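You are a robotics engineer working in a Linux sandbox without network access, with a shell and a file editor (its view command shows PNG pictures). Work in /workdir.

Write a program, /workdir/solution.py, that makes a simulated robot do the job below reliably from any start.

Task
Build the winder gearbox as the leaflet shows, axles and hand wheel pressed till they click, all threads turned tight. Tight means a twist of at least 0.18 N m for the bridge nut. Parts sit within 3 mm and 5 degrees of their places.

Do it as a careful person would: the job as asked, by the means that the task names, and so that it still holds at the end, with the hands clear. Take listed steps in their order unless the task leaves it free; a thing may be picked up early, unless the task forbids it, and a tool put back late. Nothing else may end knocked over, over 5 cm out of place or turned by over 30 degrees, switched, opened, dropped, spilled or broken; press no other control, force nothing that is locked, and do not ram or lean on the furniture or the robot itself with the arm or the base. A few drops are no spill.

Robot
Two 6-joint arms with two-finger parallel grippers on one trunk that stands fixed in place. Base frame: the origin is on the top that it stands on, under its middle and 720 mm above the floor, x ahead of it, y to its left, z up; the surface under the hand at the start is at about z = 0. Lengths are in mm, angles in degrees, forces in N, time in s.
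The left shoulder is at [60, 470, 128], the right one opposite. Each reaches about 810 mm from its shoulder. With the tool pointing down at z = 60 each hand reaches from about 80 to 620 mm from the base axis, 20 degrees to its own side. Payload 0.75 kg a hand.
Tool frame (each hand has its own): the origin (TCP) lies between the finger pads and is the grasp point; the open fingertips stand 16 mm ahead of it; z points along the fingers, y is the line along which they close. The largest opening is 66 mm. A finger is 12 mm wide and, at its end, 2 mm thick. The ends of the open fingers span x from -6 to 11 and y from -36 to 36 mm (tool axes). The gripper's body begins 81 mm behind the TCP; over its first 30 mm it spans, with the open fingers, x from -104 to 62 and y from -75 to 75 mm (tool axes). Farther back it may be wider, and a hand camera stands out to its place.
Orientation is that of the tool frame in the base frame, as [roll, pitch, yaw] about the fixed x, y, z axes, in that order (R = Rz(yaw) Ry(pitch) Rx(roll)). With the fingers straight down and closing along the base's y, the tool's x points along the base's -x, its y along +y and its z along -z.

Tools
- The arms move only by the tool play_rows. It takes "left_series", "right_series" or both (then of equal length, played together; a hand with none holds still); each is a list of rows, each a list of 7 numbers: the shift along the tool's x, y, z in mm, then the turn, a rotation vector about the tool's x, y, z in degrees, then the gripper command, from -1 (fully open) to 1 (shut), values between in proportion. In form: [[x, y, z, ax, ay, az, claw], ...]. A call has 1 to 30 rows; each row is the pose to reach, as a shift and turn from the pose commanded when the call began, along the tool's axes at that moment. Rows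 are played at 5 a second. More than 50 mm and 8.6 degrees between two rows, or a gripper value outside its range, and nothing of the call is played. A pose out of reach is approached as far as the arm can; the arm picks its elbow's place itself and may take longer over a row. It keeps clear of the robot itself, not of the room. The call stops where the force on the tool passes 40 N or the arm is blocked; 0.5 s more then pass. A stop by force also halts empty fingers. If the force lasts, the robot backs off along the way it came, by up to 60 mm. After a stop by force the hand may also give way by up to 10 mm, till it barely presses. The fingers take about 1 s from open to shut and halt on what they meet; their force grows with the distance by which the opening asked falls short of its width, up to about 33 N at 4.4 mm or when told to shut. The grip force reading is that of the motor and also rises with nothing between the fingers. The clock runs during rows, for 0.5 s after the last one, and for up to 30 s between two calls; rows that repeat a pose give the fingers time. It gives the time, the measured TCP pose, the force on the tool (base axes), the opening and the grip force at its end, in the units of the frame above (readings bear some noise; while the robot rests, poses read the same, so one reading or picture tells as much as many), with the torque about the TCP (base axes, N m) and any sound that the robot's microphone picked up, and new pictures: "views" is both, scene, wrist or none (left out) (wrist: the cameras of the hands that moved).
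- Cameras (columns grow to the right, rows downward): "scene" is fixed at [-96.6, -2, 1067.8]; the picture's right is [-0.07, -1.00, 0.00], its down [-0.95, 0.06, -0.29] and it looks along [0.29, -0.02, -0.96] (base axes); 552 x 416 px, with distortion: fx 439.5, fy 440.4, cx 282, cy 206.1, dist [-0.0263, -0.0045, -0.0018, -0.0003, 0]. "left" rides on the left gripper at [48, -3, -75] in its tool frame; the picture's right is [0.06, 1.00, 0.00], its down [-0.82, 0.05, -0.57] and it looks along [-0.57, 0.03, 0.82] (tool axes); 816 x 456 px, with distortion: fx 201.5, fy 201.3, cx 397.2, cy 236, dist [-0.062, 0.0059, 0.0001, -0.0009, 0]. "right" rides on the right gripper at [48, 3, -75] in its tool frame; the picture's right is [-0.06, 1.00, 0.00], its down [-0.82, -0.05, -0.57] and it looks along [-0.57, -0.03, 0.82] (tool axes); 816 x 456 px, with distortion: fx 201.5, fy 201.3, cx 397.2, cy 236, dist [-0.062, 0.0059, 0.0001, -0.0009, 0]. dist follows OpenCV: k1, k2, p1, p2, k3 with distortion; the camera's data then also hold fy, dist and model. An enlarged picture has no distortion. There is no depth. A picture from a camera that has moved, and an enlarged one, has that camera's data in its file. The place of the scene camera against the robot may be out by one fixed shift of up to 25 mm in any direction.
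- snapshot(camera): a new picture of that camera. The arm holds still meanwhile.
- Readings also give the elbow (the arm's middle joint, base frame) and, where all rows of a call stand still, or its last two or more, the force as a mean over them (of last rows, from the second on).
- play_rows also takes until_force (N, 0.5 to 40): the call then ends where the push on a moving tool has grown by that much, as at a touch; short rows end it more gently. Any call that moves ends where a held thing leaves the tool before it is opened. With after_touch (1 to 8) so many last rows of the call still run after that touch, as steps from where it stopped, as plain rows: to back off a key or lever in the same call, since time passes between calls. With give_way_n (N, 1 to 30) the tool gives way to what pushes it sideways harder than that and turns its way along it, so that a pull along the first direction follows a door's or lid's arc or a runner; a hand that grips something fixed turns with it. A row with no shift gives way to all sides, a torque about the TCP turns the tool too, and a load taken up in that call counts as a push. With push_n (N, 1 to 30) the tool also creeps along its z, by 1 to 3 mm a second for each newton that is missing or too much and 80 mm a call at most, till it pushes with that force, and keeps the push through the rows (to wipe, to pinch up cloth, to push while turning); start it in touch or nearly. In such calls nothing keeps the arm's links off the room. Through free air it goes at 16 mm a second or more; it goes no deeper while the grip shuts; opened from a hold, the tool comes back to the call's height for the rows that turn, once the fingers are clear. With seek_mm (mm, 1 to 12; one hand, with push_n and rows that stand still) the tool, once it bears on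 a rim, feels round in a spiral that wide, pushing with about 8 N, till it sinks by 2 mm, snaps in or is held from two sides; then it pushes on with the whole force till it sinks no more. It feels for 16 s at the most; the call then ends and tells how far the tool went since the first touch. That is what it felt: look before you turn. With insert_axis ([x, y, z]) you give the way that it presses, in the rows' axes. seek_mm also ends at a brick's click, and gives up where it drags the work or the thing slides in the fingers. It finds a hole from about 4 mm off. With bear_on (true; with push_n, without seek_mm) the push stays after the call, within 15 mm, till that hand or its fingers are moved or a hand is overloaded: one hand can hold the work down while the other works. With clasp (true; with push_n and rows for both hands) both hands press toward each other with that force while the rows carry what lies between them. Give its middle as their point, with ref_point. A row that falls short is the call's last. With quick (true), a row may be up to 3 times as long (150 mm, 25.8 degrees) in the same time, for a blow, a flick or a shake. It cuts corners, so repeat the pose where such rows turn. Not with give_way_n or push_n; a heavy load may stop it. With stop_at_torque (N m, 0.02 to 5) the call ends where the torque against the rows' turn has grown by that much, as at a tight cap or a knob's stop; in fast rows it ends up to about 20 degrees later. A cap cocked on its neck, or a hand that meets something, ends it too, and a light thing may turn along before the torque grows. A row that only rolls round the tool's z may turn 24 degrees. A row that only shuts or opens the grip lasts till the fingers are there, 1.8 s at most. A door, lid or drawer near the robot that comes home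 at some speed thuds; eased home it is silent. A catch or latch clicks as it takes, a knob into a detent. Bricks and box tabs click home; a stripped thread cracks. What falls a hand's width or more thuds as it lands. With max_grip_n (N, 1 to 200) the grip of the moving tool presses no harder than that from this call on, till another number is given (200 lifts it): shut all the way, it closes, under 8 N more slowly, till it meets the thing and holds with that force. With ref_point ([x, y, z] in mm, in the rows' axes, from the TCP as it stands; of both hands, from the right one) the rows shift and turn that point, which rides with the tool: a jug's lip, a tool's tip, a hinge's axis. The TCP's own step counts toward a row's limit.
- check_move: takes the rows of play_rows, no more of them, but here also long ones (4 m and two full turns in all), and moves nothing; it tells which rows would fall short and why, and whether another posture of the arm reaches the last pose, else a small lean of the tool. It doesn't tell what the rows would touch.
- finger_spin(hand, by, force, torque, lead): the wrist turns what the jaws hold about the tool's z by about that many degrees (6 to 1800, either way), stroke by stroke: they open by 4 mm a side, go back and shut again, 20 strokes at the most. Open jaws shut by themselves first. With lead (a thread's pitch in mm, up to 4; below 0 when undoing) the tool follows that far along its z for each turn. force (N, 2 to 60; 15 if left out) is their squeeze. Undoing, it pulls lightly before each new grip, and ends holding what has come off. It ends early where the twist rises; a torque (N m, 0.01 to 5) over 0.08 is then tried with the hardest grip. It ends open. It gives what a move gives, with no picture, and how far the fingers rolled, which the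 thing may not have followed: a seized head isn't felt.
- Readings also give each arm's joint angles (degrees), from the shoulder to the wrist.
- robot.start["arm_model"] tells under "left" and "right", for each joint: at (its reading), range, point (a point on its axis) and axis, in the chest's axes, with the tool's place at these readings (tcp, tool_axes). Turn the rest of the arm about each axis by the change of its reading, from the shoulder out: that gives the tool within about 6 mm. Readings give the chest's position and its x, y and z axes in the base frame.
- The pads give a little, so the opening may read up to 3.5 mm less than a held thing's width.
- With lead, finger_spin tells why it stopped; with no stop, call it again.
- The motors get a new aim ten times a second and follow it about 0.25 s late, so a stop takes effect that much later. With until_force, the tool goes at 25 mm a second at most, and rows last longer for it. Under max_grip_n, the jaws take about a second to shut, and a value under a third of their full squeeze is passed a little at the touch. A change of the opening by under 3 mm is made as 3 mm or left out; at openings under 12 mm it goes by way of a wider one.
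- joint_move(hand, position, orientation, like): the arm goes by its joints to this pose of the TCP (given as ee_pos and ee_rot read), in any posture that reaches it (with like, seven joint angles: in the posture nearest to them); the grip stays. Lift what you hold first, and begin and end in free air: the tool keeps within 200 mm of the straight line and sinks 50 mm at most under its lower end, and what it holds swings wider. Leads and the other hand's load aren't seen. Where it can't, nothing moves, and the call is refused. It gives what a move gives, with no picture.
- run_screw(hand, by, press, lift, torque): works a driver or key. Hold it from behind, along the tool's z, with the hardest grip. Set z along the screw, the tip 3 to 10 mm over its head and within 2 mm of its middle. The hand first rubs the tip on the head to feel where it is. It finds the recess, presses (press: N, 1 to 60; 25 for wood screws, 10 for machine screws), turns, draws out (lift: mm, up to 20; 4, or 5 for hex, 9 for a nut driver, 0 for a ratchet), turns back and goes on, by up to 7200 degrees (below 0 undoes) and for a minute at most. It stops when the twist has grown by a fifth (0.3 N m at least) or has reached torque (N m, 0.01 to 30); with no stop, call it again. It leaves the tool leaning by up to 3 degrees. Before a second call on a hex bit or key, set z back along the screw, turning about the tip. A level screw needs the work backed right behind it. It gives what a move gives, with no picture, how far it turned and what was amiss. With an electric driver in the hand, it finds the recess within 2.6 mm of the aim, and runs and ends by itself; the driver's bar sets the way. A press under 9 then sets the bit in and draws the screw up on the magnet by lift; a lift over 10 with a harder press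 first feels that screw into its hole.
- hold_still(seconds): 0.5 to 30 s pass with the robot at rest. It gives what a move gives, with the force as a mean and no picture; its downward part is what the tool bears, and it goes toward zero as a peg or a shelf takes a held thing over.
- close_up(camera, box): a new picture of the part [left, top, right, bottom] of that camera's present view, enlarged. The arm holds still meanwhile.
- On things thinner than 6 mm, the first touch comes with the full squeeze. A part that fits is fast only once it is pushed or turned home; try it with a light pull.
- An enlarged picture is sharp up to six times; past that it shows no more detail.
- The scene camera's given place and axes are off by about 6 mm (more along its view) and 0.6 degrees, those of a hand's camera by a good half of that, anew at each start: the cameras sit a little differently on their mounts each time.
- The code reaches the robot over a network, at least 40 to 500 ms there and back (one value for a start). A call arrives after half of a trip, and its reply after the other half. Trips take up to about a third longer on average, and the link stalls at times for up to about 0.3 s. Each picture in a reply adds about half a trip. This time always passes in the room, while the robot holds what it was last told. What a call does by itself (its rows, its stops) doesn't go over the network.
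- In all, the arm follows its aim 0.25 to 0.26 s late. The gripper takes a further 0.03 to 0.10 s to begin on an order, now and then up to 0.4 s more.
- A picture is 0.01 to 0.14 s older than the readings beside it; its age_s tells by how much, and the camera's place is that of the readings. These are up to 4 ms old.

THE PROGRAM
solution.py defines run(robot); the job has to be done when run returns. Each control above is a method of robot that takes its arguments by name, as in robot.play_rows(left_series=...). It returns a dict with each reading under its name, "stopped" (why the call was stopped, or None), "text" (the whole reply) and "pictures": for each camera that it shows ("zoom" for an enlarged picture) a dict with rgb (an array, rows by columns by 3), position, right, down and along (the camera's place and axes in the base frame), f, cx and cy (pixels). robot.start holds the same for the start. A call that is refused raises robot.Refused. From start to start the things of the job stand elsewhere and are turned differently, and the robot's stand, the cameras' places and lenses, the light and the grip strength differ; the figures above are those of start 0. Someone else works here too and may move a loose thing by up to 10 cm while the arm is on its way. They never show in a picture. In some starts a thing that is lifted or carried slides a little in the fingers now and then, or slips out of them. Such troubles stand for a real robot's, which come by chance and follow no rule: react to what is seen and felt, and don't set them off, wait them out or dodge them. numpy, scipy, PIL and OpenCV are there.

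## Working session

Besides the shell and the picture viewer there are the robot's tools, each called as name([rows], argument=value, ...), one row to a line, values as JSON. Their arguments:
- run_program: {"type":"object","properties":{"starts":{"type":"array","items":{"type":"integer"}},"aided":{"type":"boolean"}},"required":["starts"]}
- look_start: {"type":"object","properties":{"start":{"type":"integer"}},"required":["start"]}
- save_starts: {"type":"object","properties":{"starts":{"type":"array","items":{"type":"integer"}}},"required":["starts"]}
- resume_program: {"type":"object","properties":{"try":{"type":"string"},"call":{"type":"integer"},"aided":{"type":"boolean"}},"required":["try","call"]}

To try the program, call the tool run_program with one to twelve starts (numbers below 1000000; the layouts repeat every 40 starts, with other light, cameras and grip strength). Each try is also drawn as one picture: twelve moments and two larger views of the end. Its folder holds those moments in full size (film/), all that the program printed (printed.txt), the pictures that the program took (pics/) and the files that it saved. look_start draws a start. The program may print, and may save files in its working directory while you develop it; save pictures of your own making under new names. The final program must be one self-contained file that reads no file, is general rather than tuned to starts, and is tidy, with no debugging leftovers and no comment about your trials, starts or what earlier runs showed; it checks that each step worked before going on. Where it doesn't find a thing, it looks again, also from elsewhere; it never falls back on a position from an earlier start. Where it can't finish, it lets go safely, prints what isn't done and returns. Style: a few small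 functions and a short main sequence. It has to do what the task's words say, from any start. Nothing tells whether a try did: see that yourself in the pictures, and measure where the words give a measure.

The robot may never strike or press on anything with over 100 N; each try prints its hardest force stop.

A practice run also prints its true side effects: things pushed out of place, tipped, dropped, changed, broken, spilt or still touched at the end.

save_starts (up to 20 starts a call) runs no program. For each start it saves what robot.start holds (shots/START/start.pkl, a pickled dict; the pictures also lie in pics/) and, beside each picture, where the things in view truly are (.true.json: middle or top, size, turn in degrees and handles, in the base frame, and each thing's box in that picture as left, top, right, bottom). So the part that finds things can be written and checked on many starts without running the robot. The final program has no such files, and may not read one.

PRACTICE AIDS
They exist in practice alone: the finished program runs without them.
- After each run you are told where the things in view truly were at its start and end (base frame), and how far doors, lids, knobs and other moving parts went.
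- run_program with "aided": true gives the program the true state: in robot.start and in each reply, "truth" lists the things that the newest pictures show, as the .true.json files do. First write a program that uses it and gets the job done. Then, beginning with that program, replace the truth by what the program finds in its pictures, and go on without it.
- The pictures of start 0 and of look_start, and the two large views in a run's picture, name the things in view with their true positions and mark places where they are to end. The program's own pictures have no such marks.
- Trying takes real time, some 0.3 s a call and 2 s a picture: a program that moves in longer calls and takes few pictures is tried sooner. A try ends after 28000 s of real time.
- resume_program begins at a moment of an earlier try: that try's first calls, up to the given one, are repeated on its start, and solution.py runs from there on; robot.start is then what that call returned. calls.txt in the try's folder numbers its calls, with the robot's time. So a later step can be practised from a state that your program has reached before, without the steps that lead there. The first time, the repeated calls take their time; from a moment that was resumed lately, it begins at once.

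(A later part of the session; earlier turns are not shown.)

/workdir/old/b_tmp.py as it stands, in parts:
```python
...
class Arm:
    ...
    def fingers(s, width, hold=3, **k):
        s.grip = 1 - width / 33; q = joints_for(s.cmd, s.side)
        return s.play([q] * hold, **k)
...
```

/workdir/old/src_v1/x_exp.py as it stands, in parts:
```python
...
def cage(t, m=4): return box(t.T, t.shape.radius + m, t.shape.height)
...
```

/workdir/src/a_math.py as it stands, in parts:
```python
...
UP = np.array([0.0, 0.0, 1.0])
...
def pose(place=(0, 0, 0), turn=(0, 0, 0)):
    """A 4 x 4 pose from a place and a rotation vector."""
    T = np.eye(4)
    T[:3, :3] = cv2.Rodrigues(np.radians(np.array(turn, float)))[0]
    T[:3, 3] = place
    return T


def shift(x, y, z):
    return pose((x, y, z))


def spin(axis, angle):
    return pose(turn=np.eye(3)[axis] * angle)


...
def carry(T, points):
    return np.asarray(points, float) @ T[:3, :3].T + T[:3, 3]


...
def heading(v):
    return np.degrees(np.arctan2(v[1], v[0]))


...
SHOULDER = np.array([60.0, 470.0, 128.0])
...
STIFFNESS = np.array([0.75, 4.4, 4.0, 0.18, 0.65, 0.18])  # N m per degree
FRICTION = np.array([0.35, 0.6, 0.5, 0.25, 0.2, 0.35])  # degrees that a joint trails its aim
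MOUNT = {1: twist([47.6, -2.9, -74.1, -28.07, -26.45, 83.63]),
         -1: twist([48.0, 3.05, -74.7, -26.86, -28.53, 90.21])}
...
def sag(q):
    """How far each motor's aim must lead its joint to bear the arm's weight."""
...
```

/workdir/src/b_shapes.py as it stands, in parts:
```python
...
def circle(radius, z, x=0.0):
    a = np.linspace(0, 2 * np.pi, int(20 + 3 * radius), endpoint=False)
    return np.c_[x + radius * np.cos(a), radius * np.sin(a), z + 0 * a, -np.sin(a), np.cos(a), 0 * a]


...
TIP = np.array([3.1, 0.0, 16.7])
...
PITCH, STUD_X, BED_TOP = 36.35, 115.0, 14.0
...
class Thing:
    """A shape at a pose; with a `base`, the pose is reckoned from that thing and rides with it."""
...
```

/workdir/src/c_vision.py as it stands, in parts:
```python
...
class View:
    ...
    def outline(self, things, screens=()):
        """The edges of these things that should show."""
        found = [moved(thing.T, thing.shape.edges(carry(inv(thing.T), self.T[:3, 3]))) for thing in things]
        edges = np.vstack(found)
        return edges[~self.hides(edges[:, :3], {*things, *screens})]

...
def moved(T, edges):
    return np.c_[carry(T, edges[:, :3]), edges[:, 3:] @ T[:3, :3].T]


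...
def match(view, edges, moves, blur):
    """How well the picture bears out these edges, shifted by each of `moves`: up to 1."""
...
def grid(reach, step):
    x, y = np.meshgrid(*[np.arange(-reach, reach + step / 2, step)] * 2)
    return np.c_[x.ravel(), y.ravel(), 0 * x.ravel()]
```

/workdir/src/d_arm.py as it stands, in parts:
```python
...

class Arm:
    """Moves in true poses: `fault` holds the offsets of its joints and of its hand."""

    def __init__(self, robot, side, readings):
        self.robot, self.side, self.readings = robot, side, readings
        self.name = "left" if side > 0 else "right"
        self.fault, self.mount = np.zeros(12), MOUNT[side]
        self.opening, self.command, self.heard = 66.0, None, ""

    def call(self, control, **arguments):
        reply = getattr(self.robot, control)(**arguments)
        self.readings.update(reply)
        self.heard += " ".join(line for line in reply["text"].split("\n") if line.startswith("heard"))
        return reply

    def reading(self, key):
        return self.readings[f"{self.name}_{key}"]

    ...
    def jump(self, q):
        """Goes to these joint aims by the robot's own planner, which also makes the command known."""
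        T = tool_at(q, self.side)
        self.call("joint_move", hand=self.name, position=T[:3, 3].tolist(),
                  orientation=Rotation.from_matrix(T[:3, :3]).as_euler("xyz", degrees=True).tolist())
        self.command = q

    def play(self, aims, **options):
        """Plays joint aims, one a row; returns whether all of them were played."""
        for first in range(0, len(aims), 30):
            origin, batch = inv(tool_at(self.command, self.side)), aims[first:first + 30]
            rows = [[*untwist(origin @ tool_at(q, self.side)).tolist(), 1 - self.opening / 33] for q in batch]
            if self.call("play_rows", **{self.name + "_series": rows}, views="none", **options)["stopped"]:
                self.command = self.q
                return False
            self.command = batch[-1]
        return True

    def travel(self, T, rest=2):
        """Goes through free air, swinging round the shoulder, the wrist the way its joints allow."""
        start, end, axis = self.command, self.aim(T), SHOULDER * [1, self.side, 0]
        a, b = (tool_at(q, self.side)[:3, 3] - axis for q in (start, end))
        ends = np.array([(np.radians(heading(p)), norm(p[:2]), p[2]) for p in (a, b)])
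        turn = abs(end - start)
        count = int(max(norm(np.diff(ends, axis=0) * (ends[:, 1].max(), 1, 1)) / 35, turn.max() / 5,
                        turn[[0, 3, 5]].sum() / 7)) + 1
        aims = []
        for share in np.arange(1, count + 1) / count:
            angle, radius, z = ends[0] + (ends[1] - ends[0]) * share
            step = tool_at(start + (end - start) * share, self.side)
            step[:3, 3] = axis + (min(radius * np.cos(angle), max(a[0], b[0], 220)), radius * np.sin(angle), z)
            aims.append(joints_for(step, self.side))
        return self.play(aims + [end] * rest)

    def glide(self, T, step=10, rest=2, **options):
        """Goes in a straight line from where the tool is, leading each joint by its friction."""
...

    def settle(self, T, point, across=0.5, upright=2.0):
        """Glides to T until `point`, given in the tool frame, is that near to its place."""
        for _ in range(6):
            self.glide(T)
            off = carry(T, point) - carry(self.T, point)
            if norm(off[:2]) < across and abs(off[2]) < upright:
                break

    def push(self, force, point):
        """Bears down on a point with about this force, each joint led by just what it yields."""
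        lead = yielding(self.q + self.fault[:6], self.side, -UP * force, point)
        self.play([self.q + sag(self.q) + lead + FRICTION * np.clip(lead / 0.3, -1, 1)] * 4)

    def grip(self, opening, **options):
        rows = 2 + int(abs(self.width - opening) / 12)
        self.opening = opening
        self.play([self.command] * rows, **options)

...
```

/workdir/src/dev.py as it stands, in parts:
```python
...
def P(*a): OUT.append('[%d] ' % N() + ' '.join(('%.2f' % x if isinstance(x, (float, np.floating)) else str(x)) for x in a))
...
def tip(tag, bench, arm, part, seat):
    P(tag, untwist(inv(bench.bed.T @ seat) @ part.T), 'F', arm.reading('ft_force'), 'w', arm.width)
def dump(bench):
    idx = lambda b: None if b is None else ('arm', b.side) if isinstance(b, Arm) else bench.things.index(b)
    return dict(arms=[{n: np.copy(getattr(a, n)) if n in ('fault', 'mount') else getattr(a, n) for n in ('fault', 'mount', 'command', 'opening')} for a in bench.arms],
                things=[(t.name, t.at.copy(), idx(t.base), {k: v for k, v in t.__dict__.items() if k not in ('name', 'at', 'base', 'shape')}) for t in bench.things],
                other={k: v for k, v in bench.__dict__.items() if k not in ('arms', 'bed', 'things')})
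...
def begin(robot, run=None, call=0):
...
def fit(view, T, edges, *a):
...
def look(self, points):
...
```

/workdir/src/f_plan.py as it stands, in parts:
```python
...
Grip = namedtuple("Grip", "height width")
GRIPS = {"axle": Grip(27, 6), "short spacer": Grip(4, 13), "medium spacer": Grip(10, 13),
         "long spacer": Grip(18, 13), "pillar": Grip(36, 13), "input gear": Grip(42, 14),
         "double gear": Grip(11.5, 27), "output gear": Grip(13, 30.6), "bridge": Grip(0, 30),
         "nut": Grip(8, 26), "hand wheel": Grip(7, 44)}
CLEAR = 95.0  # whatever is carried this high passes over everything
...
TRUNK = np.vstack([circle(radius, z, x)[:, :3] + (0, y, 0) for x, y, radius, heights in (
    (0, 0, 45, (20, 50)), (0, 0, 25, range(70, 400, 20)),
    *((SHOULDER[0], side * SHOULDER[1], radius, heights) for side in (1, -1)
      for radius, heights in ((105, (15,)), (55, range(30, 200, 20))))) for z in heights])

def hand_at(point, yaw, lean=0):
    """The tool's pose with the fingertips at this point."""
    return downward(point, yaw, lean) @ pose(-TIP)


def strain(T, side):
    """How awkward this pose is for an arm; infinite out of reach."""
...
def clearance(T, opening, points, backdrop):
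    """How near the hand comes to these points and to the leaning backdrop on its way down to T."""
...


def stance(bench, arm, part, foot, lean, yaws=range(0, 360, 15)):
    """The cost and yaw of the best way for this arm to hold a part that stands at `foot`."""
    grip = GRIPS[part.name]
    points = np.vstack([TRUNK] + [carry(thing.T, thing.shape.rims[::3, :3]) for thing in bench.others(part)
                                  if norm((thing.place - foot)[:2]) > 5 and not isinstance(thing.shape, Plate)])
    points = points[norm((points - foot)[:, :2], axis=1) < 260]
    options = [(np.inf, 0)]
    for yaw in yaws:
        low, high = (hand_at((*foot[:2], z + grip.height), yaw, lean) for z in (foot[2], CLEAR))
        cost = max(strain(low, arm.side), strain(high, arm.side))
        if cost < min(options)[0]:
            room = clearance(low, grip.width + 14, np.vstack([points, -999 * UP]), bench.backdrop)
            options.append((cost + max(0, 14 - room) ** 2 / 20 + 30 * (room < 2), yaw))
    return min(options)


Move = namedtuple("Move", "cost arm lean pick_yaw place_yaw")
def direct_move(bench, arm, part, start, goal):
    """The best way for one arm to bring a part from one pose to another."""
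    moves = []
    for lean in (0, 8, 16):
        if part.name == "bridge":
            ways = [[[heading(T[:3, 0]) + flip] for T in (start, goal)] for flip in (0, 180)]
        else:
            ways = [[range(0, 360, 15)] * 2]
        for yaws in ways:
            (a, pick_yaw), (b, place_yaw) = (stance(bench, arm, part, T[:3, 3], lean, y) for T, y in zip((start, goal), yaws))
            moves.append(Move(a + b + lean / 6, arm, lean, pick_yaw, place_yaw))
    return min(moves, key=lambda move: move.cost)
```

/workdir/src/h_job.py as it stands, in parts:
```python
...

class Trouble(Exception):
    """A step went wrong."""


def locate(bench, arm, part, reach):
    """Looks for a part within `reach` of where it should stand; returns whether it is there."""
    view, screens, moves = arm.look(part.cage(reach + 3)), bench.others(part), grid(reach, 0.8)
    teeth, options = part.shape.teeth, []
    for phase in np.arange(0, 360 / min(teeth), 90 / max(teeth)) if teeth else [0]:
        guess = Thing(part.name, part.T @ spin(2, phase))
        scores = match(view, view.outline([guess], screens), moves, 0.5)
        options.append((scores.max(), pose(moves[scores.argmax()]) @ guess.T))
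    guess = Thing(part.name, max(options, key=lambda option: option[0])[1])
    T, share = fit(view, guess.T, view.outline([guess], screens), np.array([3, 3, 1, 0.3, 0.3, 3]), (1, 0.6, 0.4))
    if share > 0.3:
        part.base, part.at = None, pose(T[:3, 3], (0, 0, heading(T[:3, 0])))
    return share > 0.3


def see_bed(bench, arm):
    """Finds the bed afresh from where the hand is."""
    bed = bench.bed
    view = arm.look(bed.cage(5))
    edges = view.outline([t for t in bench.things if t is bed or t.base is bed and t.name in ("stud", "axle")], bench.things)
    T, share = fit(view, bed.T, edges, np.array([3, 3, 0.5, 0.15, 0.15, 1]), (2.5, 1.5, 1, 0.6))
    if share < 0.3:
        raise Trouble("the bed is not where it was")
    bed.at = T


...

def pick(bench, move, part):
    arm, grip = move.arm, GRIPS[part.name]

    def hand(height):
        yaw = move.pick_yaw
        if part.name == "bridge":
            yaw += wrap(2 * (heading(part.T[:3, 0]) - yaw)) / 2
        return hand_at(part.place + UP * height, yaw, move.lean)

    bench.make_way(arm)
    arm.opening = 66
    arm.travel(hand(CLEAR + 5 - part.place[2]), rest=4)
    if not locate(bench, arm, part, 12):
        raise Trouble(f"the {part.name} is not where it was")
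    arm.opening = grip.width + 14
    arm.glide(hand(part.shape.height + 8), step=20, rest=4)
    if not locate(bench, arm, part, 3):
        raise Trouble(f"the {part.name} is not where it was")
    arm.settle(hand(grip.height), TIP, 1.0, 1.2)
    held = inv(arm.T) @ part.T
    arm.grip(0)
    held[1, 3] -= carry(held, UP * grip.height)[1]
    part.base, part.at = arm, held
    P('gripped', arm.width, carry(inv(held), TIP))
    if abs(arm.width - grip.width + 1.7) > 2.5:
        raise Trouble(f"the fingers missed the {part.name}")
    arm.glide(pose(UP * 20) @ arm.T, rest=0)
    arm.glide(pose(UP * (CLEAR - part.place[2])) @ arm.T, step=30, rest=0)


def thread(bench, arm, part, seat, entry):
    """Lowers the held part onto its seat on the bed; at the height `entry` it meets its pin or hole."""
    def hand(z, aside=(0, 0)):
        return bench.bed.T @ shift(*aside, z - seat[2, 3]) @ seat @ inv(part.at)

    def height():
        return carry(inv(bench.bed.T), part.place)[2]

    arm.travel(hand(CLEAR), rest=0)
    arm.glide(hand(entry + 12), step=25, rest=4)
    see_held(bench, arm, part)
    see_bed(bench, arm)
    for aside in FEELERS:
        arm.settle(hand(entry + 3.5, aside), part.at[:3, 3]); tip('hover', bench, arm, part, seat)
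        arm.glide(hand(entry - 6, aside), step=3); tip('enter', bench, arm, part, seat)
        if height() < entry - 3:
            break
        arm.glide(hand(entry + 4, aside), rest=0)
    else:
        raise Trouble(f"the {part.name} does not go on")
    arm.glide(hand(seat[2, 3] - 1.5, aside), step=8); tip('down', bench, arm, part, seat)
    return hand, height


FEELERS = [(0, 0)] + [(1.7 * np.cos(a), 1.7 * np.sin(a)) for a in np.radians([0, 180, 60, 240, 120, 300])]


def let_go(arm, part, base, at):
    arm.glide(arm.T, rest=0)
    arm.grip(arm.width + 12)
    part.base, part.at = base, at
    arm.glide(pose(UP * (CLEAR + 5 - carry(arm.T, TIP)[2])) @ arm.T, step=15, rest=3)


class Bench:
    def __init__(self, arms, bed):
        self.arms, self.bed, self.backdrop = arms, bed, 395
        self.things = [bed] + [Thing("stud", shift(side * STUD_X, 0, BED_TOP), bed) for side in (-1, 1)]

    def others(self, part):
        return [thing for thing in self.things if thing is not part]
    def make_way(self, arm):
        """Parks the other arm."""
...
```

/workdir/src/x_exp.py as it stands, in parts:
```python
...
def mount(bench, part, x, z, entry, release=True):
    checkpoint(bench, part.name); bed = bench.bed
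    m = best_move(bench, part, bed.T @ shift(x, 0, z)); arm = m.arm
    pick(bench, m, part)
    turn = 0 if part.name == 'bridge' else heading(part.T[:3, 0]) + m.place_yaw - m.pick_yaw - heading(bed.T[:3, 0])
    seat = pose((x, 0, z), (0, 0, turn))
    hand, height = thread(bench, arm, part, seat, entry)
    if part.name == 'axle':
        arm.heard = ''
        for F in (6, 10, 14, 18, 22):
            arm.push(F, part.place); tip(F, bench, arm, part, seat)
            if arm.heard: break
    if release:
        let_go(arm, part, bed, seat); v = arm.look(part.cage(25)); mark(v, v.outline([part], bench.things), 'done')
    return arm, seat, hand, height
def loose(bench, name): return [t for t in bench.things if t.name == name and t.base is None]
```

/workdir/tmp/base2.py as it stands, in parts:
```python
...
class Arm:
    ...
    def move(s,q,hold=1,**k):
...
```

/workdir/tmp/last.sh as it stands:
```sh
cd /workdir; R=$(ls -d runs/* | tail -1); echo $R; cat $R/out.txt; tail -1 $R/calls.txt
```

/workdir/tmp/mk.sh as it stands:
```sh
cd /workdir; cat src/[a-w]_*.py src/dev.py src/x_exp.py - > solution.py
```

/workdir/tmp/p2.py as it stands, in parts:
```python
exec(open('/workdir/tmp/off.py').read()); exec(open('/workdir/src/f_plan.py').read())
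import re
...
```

```bash
cd /workdir; python3 - <<'EOF'
p='src/d_arm.py'; s=open(p).read()
a=s.index('    def settle'); b=s.index('    def push')
s=s[:a]+'''    def lower(self, T, step=5, rest=1):
        """Glides down through free air and learns how far the fingertips trail; returns how far off they are."""
        self.glide(pose(-self.lag) @ T, step, rest)
        off = carry(self.T, TIP) - carry(T, TIP)
        self.lag = np.clip(self.lag + off / 2, -2, 2)
        return off

'''+s[b:]
s=s.replace('''self.opening, self.command, self.heard = 66.0, None, ""''','''self.opening, self.command, self.lag, self.heard = 66.0, None, np.zeros(3), ""''')
s=s.replace('''            if self.call("play_rows", **{self.name + "_series": rows}, views="none", **options)["stopped"]:
                self.command = self.q
                return False
            self.command = batch[-1]
        return True
''','''            reply = self.call("play_rows", **{self.name + "_series": rows}, views="none", **options)
            self.command = batch[-1]
            if reply["stopped"] or "out of reach" in reply["text"]:
                self.command, self.astray = self.q + (0 if reply["stopped"] else sag(self.q)), True
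                raise Trouble(f"the {self.name} arm was held up")
''').replace('''one a row; returns whether all of them were played.''','one a row.').replace('return self.play','self.play')
s=s.replace("        self.command = q\n","        self.command, self.astray = q, False\n").replace("np.zeros(12), MOUNT[side]\n","np.zeros(12), MOUNT[side]\n        self.astray = True\n")
s=s.replace('''class Arm:''','''class Trouble(Exception):
    """A step went wrong."""


class Arm:''')
open(p,'w').write(s)
p='src/a_math.py'; s=open(p).read()
s=s.replace("[0.35, 0.6, 0.5, 0.25, 0.2, 0.35]","[0.35, 0.65, 0.6, 0.2, 0.2, 0.35]"); open(p,'w').write(s)
p='src/f_plan.py'; s=open(p).read()
a=s.index('TRUNK ='); b=s.index('def hand_at')
s=s[:a]+'''TRUNK = np.vstack([circle(45, z) for z in (20, 60)] + [circle(22, z, -z / 4) for z in range(80, 400, 20)]
                  + [circle(radius, z) + np.r_[SHOULDER * [1, side, 0], 0, 0, 0] for side in (1, -1)
                     for radius, z in ((110, 10), (110, 50), (110, 88), (85, 88), (55, 130), (55, 180))])[:, :3]


'''+s[b:]
a=s.index('def stance'); b=s.index('Move =')
s=s[:a]+'''def stance(bench, arm, foot, grip, lean, yaws):
    """The cost and yaw of the best way for this arm to take this grip on what stands at `foot`."""
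    points = np.vstack([TRUNK] + [carry(thing.T, thing.shape.rims[::3, :3]) for thing in bench.things
                                  if norm((thing.place - foot)[:2]) > 5 and not isinstance(thing.shape, Plate)])
    points = np.vstack([points[norm((points - foot)[:, :2], axis=1) < 260], -999 * UP])
    options = [(np.inf, 0)]
    for yaw in yaws:
        low, high = (hand_at((*foot[:2], z + grip.height), yaw, lean) for z in (foot[2], CLEAR))
        cost = max(strain(low, arm.side), strain(high, arm.side))
        if cost < min(options)[0]:
            room = clearance(low, grip.width + 12, points, bench.backdrop)
            options.append((cost + max(0, 14 - room) ** 2 / 20 + 30 * (room < 0), yaw))
    return min(options)


ALL_ROUND = range(0, 360, 15)
'''+s[b:]
a=s.index('    for lean in (0, 8, 16)')
s=s[:a]+'''    ways = [(ALL_ROUND, ALL_ROUND)]
    if part.name == "bridge":
        ways = [[[heading(T[:3, 0]) + flip] for T in (start, goal)] for flip in (0, 180)]
    for lean in (0, 8, -8, 16, -16, -24):
        for yaws in ways:
            (a, pick_yaw), (b, place_yaw) = (stance(bench, arm, T[:3, 3], GRIPS[part.name], lean, choice)
                                             for T, choice in zip((start, goal), yaws))
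            moves.append(Move(a + b + abs(lean) / 6, arm, lean, pick_yaw, place_yaw))
    return min(moves, key=lambda move: move.cost)
'''
s=s.replace('"input gear": Grip(42, 14)','"input gear": Grip(62, 10)')
open(p,'w').write(s)

p='src/h_job.py'; s=open(p).read()
a=s.index('class Trouble'); b=s.index('def locate'); s=s[:a]+s[b:]
a=s.index('def see_bed'); b=s.index('def pick')
s=s[:a]+'''def see_bed(bench, view):
    """Finds the bed afresh in this picture."""
    bed = bench.bed
    edges = view.outline([t for t in bench.things if t is bed or t.base is bed and t.name in ("stud", "axle")], bench.things)
    T, share = fit(view, bed.T, edges, np.array([2, 2, 0.5, 0.1, 0.1, 0.5]), (2.5, 1.5, 1, 0.6, 0.4))
    if share < 0.3:
        raise Trouble("the bed is not where it was")
    bed.at = T


def see_held(view, arm, part):
    """Checks how the part sits in the fingers."""
    edges, options = view.outline([part]), []
    moves = np.array([(x, 0, z) for x in np.arange(-4, 4.1, 0.5) for z in np.arange(-6, 6.1, 1)]) @ arm.T[:3, :3].T
    slid = pose(moves[match(view, edges, moves, 0.4).argmax()])
    for start, doubt, favour in ((np.eye(4), (0.5, 0.5, 0.3, 0.3, 0.3, 3), 0.15), (slid, (1.5,) * 5 + (3,), 0)):
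        T, share = fit(view, start @ part.T, moved(start, edges), np.array(doubt), (1, 0.6, 0.4))
        options.append((match(view, view.outline([Thing(part.name, T)]), np.zeros((1, 3)), 0.3)[0] + favour, T))
    P('held', [o[0] for o in options], [carry(inv(part.at) @ inv(arm.T) @ o[1], (0,0,0)) @ part.at[:3,:3].T for o in options])
    part.at = inv(arm.T) @ max(options, key=lambda option: option[0])[1]


'''+s[b:]
s=s.replace('''    arm.opening = 66
''','''    arm.opening = grip.width + 12
''').replace('''    arm.opening = grip.width + 14
    arm.glide(hand(part.shape.height + 8), step=20, rest=4)''','''    arm.lower(hand(part.shape.height + 8), step=20, rest=4)''').replace("arm.settle(hand(grip.height), TIP, 1.0, 1.2)","arm.lower(hand(grip.height), step=8, rest=2)")
a=s.index('def thread'); b=s.index('def let_go')
s=s[:a]+'''def thread(bench, arm, part, seat, entry):
    """Starts the held part on its way to its seat on the bed; at the height `entry` it meets its pin or hole."""
    def hand(z, aside=(0, 0)):
        return bench.bed.T @ shift(*aside, z - seat[2, 3]) @ seat @ inv(part.at)

    def height():
        return carry(inv(bench.bed.T), part.place)[2]

    arm.travel(hand(CLEAR), rest=0)
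    arm.glide(hand(entry + 14), step=25, rest=4)
    view = arm.look(np.vstack([part.cage(6), carry(bench.bed.T, grid(42, 84) + (seat[0, 3], 0, BED_TOP))]))
    see_held(view, arm, part)
    see_bed(bench, view)
    if part.name == "input gear":
        arm.grip(0, max_grip_n=2.5)
    for aside in FEELERS:
        for _ in range(3):
            arm.lower(hand(entry + 9, aside))
            if norm(arm.lower(hand(entry + 4.5, aside))[:2]) < 0.7:
                break
            arm.glide(hand(entry + 14, aside), rest=1)
        tip('hover', bench, arm, part, seat)
        arm.glide(pose(-arm.lag) @ hand(entry - 7, aside), step=4); tip('enter', bench, arm, part, seat)
        if height() < entry - 3.5:
            break
        arm.glide(hand(entry + 14, aside), rest=1)
    else:
        raise Trouble(f"the {part.name} does not go on")
    return hand, height


FEELERS = [(0, 0)] + [(1.7 * np.cos(a), 1.7 * np.sin(a)) for a in np.radians([0, 180, 60, 240, 120, 300])]


def press(bench, part, forces):
    """Presses on a part's top with the shut fingertips till it clicks."""
    top = carry(part.T, UP * part.shape.height)
    _, yaw, arm = min(((*stance(bench, arm, top, Grip(0, 0), 0, ALL_ROUND), arm) for arm in bench.arms), key=lambda o: o[0])
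    bench.make_way(arm)
    arm.opening = 0
    arm.travel(hand_at((*top[:2], CLEAR + 10), yaw), rest=4)
    see_bed(bench, arm.look(carry(bench.bed.T, grid(42, 84) + (part.at[0, 3], 0, 40))))
    top, arm.heard = carry(part.T, UP * part.shape.height), ""
    arm.lower(hand_at(top + UP * 10, yaw), step=10)
    arm.lower(hand_at(top + UP * 5, yaw))
    arm.glide(pose(-arm.lag) @ hand_at(top - UP * 2, yaw), step=3)
    for force in forces:
        if "snap" not in arm.heard:
            arm.push(force, carry(arm.T, TIP)); P('press', force, carry(arm.T, TIP) - top, arm.reading('ft_force'))
    arm.glide(pose(UP * (CLEAR + 10 - top[2])) @ arm.T, rest=0)
    return "snap" in arm.heard


'''+s[b:]
s=s.replace("arm.grip(arm.width + 12)","arm.grip(arm.width + 12, max_grip_n=200)")
open(p,'w').write(s)
p='src/x_exp.py'; s=open(p).read()
s=s.replace('''    if part.name == 'axle':
''','''    if part.name != 'input gear':
        arm.glide(hand(z - 1), step=8); tip('down', bench, arm, part, seat)
        for a in (3, 6, 9, 12, 15, 9, 3, -3):
            if height() < z + 4.5: break
            c = part.place; arm.glide(pose(c) @ spin(2, a) @ pose(-c) @ hand(height() - 3), rest=1); tip(a, bench, arm, part, seat)
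    if part.name == 'axle':
''').replace("        let_go(","        let_go(").replace("    return arm, seat","""    if 'pop' in arm.heard: press(bench, axle(bench, x), (6, 10, 14, 18))
    arm.heard = ''
    return arm, seat""")
s+='''def axle(bench, x): return min([t for t in bench.things if t.name == 'axle' and t.base is bench.bed], key=lambda t: abs(t.at[0, 3] - x))
'''
open(p,'w').write(s)
EOF
sed -i "s/('fault', 'mount', 'command', 'opening')} for a in bench.arms/('fault', 'mount', 'command', 'opening', 'lag', 'astray')} for a in bench.arms/" src/dev.py
sh tmp/mk.sh <<'EOF'
@guarded
def run(robot):
    rb, arms, bench = begin(robot, '017_start0', 255)
    for i in (1, 2): P(press(bench, axle(bench, i * PITCH), (6, 10, 14, 18)))
    mount(bench, loose(bench, 'input gear')[0], -2 * PITCH, 14, 70)
    for i, z in ((-1, 14), (0, 23), (1, 32)):
        mount(bench, loose(bench, 'double gear')[0], i * PITCH, z, 70)
    mount(bench, loose(bench, 'output gear')[0], 2 * PITCH, 41, 70)
    for s in (-1, 1): mount(bench, loose(bench, 'pillar')[0], s * STUD_X, 14, 78)
EOF
```

```text
(no output)
```

resume_program(try="017_start0", call=255, aided=true)

```text
start 0: the program ran to its end; ended at 874 s after 205 calls; force stops 0; side effects: none; picture: runs/022_start0/film.png
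truly, at the start (base frame, mm): gearbox bed middle [213.0, 36.0, 39.0], turned -102.0 degrees; short spacer middle [295.0, 310.0, 4.0], turned 98.0 degrees; medium spacer middle [298.0, 371.0, 9.0], turned 66.0 degrees; long spacer middle [132.0, 202.0, 13.0], turned 2.0 degrees; input gear middle [182.0, -403.0, 34.0], turned -75.0 degrees; double gear middle [333.0, -167.0, 9.0], turned -42.0 degrees; double gear middle [87.0, -269.0, 9.0], turned -8.0 degrees; double gear middle [109.0, -156.0, 9.0], turned 8.0 degrees; output gear middle [277.0, -267.0, 10.0], turned 142.0 degrees; pillar middle [207.0, 362.0, 24.0], turned 174.0 degrees; pillar middle [308.0, 188.0, 24.0], turned 51.0 degrees; gearbox bridge middle [350.0, 40.0, 15.0], turned -90.0 degrees; gear axle middle [355.0, 391.0, 38.0], turned -90.0 degrees; gear axle middle [355.0, 353.0, 38.0], turned -90.0 degrees; gear axle middle [355.0, 315.0, 38.0], turned -90.0 degrees; gear axle middle [355.0, 277.0, 38.0], turned -90.0 degrees
truly, at the end (base frame, mm): gearbox bed middle [213.0, 36.0, 39.0], turned -102.0 degrees; long spacer middle [198.0, -35.0, 29.0], turned -10.0 degrees; input gear middle [284.0, 82.0, 18.0], turned 46.0 degrees; double gear middle [220.0, 72.0, 25.0], turned -16.0 degrees; double gear middle [213.0, 36.0, 33.0], turned -23.0 degrees; double gear middle [205.0, 1.0, 42.0], turned 10.0 degrees; output gear middle [198.0, -35.0, 53.0], turned 172.0 degrees; pillar middle [189.0, -76.0, 40.0], turned -14.0 degrees; gearbox bridge middle [350.0, 40.0, 15.0], turned -90.0 degrees; gear axle middle [228.0, 108.0, 38.0], turned -165.0 degrees; gear axle middle [220.0, 72.0, 38.0], turned -116.0 degrees; gear axle middle [213.0, 36.0, 38.0], turned -120.0 degrees; gear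 axle middle [205.0, 1.0, 38.0], turned -117.0 degrees; gear axle middle [198.0, -35.0, 38.0], turned -116.0 degrees; bridge nut middle [232.0, 232.0, 8.0], turned 125.0 degrees; hand wheel middle [295.0, -440.0, 8.0], turned 177.0 degrees
```

```bash
cd /workdir; sh tmp/last.sh
```

```text
runs/022_start0
[258]   fit see_bed 417 0.73 [-0.32 -0.18 -0.09  0.02 -0.01  0.06] at [207.74  39.29   0.29]
[262] heard: snap
[262] press 6 [-0.6  -0.82 -3.18] [0.4, 1.3, 9.4]
[263] True
[266]   fit see_bed 514 0.69 [ 0.16  0.05 -0.18 -0.    0.   -0.06] at [207.76  39.12   0.12]
[270] heard: snap
[270] press 6 [-0.29  0.33 -2.65] [1.1, -2.3, 11.8]
[271] True
[271] ===== input gear t 513.80
[271] move input gear 6.16 right (-24, 210, 45)
[274]   fit locate 301 0.84 [-0.33 -0.25  0.01  0.2  -0.02  0.3 ] at [ 178.08 -400.34    0.01]
[276]   fit locate 309 0.90 [-0.46  0.41  0.03  0.17 -0.04  0.17] at [ 177.75 -400.39    0.03]
[278] gripped 8.40 [ 0.1  -0.36 60.92]
[283]   fit see_held 208 0.61 [-0.03  0.25  0.    0.06  0.03 -0.19] at [222.66 109.53  85.89]
[283]   fit see_held 208 0.56 [-0.1   0.85  0.38  0.88  0.1  -0.17] at [222.63 109.65  79.97]
[283] held [np.float64(0.715068573370271), np.float64(0.7309451045837035)] [array([-0.23, -0.03, -0.1 ]), array([-2.63, -0.12,  5.31])]
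[283]   fit see_bed 345 0.48 [-0.44  0.92 -0.06  0.02 -0.01  0.05] at [208.74  39.37   0.06]
[293] hover [ 0.25  0.32 70.45 -0.03 -0.06  0.09] F [-2.7, -12.7, -5.7] w 9.40
[294] enter [-1.5  -1.19 51.36 -0.2   0.1  -0.04] F [-1.9, -6.6, 0.6] w 9.40
[298] ===== double gear t 565.00
[298] move double gear 1.87 right (8, 225, 255)
[301]   fit locate 317 0.74 [-0.33  0.12  0.39  0.02 -0.04  0.2 ] at [ 329.13 -163.57    0.39]
[303]   fit locate 312 0.77 [ 0.21 -0.04  0.05 -0.   -0.05  0.03] at [ 328.73 -164.23    0.44]
[305] gripped 26.20 [ 0.25  0.29 11.78]
[310]   fit see_held 259 0.67 [ 0.25  0.2   0.12  0.01 -0.05  0.11] at [216.63  74.93  83.82]
[310]   fit see_held 259 0.69 [-0.   -0.21  0.94  0.1  -0.55  0.01] at [216.74  75.08  83.73]
[310] held [np.float64(0.6588241261748934), np.float64(0.5134526420708279)] [array([-0.33, -0.06, -0.07]), array([-0.47, -0.13,  0.05])]
[310]   fit see_bed 266 0.47 [ 0.15 -0.58  0.08  0.03 -0.   -0.05] at [208.15  39.33   0.14]
[319] hover [ 0.11  0.9  73.05  0.07 -0.1   0.04] F [-2.5, -7.5, -5.7] w 26.20
[320] enter [-0.22  0.11 49.96  0.2  -0.11 -0.11] F [0.3, 2.0, 3.1] w 26.20
[321] heard: pop
[321] down [-0.02 -0.24 -0.42  0.02  0.1   0.06] F [-1.9, -2.8, 4.4] w 26.20
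[328]   fit see_bed 345 0.64 [-0.31 -0.37 -0.1   0.   -0.01 -0.  ] at [207.84  39.71   0.04]
[332] press 6 [-0.54  0.08 -2.99] [-1.2, 1.5, 8.8]
[333] heard: snap
[333] press 10 [-0.67 -0.59 -2.65] [-0.5, -0.1, 14.0]
[334] ===== double gear t 638.40
[334] move double gear 0.40 right (0, 270, 255)
[337]   fit locate 317 0.70 [ 0.15 -0.03 -0.28 -0.02 -0.01  0.27] at [  83.55 -266.59   -0.28]
[339]   fit locate 307 0.70 [ 0.09  0.36 -0.61 -0.04 -0.    0.1 ] at [  83.66 -266.84   -0.89]
[341] gripped 25.80 [-0.48 -0.82 11.21]
[346]   fit see_held 255 0.67 [ 0.08  0.06  0.03 -0.02 -0.01 -2.16] at [209.06  40.08  84.35]
[346]   fit see_held 255 0.69 [-0.03 -0.25  1.71 -0.1  -0.26 -2.21] at [209.16  40.23  84.03]
[346] held [np.float64(0.6570457747394554), np.float64(0.5247489275319401)] [array([-0.09, -0.04, -0.03]), array([-0.27, -0.1 ,  0.29])]
[346]   fit see_bed 207 0.72 [ 0.11  0.26 -0.34  0.03 -0.02 -0.09] at [208.08  39.55  -0.3 ]
[348] hover [ 0.11  0.46 54.65  0.04 -0.23  0.17] F [0.7, 3.2, 2.1] w 25.60
[349] enter [-0.49 -0.11 37.88 -0.11 -0.05 -0.08] F [1.5, 4.5, 3.5] w 25.60
[350] down [ 0.02 -0.43 -0.02  0.08  0.    0.15] F [0.5, 4.3, 7.5] w 25.60
[354] ===== double gear t 679.80
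[354] move double gear 0.12 right (0, 255, 255)
[356]   fit locate 317 0.66 [-0.15 -0.11 -0.43 -0.01  0.    0.45] at [ 105.33 -153.78   -0.43]
[358]   fit locate 305 0.63 [ 1.03  0.24 -0.86 -0.03  0.01  0.09] at [ 105.27 -154.27   -1.28]
[360] gripped 25.80 [ 0.04  0.02 11.42]
[365]   fit see_held 260 0.25 [-0.09  0.1  -0.01 -0.01 -0.01 -0.42] at [202.15   2.89  82.26]
[365]   fit see_held 260 0.68 [-0.23 -0.31  0.61 -0.14 -0.71 -0.23] at [202.73   3.96  82.88]
[365] held [np.float64(0.32753792824470673), np.float64(0.5072963549781087)] [array([0.03, 0.13, 0.01]), array([-1.15, -0.16, -0.61])]
[365]   fit see_bed 453 0.75 [ 0.06 -0.33  0.02  0.02  0.    0.06] at [207.74  39.56  -0.28]
[367] hover [-0.04  0.29 41.35  0.15 -0.08  0.02] F [1.9, 8.7, 2.2] w 25.80
[368] heard: pop
[368] enter [-0.09 -0.44 30.93 -0.   -0.05  0.02] F [-0.6, 1.3, 3.4] w 25.80
[369] down [ 0.94 -0.08 -0.08  0.02 -0.05 -0.05] F [0.9, 2.5, 6.9] w 25.80
[375]   fit see_bed 379 0.75 [-0.06  0.01 -0.1   0.02 -0.01 -0.1 ] at [207.76  39.62  -0.38]
[379] heard: snap
[379] press 6 [-0.7  -0.7  -2.61] [0.5, 1.6, 10.1]
[380] ===== output gear t 726.50
[380] move output gear 0.00 right (0, 225, 255)
[382]   fit locate 328 0.93 [ 0.47  0.24  0.44 -0.02  0.03  0.27] at [ 272.87 -264.57    0.44]
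[384]   fit locate 325 0.86 [ 0.1  -0.21  0.23 -0.    0.05 -0.04] at [ 272.29 -264.94    0.68]
[386] gripped 28.60 [-0.04 -0.16 12.1 ]
[391]   fit see_held 246 0.73 [-0.23 -0.72  0.18 -0.    0.04 -0.06] at [193.87 -31.26  82.2 ]
[391]   fit see_held 246 0.78 [ 0.03  0.55  1.08 -0.36  0.43 -0.17] at [194.   -31.08  82.1 ]
[391] held [np.float64(0.7837268349303226), np.float64(0.6396449663278311)] [array([-0.75, -0.04, -0.18]), array([-0.96, -0.12, -0.08])]
[391]   fit see_bed 372 0.69 [ 0.25  0.16  0.01  0.04 -0.    0.03] at [207.87  39.34  -0.37]
[393] hover [ 0.06  0.08 32.72 -0.06  0.21 -0.27] F [3.0, 7.2, 1.5] w 28.40
[394] heard: pop
[394] enter [ 0.01  0.07 21.74 -0.01  0.11 -0.06] F [1.3, 0.6, 3.0] w 28.40
[395] down [-0.39 -0.19  0.33 -0.02  0.09 -0.06] F [0.1, 2.0, 8.0] w 28.40
[402]   fit see_bed 309 0.57 [-0.04  0.36  0.06  0.   -0.01  0.03] at [208.23  39.31  -0.3 ]
[406] heard: snap
[406] press 6 [-0.92  0.23 -2.41] [1.5, -4.6, 10.4]
[407] ===== pillar t 780.90
[407] move pillar 0.02 left (0, 150, 105)
[409]   fit locate 220 0.50 [ 0.3  -0.05  0.52 -0.02 -0.09 -0.01] at [197.9  366.88   0.52]
[411]   fit locate 220 0.74 [ 0.07 -0.15  0.65  0.01  0.01  0.01] at [196.44 367.24   1.17]
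[413] gripped 12.80 [ 0.84 -0.37 35.32]
[418]   fit see_held 207 0.70 [ 0.05  0.02  0.02 -0.02  0.01 -0.01] at [231.45 151.48  92.68]
[418]   fit see_held 207 0.62 [-0.05 -0.05  0.76  0.02  0.35 -0.02] at [231.82 150.48  91.42]
[418] held [np.float64(0.9794482390887408), np.float64(0.8516511852356912)] [array([ 0.04, -0.04, -0.02]), array([-1.03,  0.06,  1.24])]
[418]   fit see_bed 289 0.61 [-0.78 -1.14  0.23 -0.01  0.01 -0.09] at [207.27  40.29  -0.08]
[420] hover [ 0.62  0.05 68.05 -0.05 -0.17 -0.1 ] F [-0.7, -0.2, 3.4] w 12.80
[421] enter [ 0.42 -0.19 57.28  0.01 -0.31  0.05] F [-0.7, 0.3, 3.5] w 12.80
[422] down [ 1.21 -0.26  2.75 -0.06 -0.25 -0.  ] F [0.1, 0.6, 14.0] w 12.80
[426] ===== pillar t 815.50
[426] move pillar 2.46 left (8, 135, 75)
[428]   fit locate 220 0.55 [-0.13  0.3   0.48  0.06  0.05  0.  ] at [299.69 192.88   0.48]
[430]   fit locate 221 0.78 [ 0.04 -0.28  0.75 -0.01  0.01  0.01] at [298.53 193.74   1.23]
[432] gripped 12.40 [-0.05 -0.48 36.17]
[437]   fit see_held 207 0.71 [-0.17 -0.28  0.11  0.09  0.01 -0.01] at [184.49 -75.06  95.28]
[437]   fit see_held 207 0.72 [-0.09 -0.01  0.47 -0.36  0.12  0.01] at [184.32 -75.9   94.8 ]
[437] held [np.float64(1.0715355747494755), np.float64(0.9288335316283068)] [array([-0.31, -0.14, -0.07]), array([-1.09, -0.09,  0.53])]
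[437]   fit see_bed 268 0.52 [ 1.61  1.07 -0.08 -0.02  0.01  0.19] at [207.99  38.5   -0.15]
[439] hover [-0.15  0.54 67.    0.18  0.04 -0.01] F [3.0, -12.4, 2.6] w 12.20
[440] enter [-0.19 -1.67 64.42 -0.64 -0.08  0.08] F [3.4, -14.2, 8.0] w 12.20
[446] hover [-0.12 -1.58 67.37  0.08  0.03  0.1 ] F [4.3, -16.7, 2.0] w 12.20
[447] enter [-0.21 -3.13 64.54 -0.55 -0.2   0.12] F [3.3, -14.8, 6.1] w 12.20
[450] hover [-0.19  2.03 67.38  0.48  0.01 -0.01] F [4.9, -18.8, 2.3] w 12.20
[451] enter [-0.12  0.49 60.84 -0.13 -0.03  0.06] F [3.6, -15.7, 2.5] w 12.20
[454] hover [ 0.95 -0.42 66.37  0.07 -0.05  0.  ] F [2.2, -12.0, 2.9] w 12.20
[455] enter [ 0.69 -0.48 59.17  0.08  0.05  0.05] F [0.4, -7.8, 3.9] w 12.20
[456] down [-0.04  2.12  2.48  0.36  0.18 -0.06] F [2.1, -5.2, 10.0] w 12.00
[460] ===== end t 873.10
460 873.5 s close_up
```

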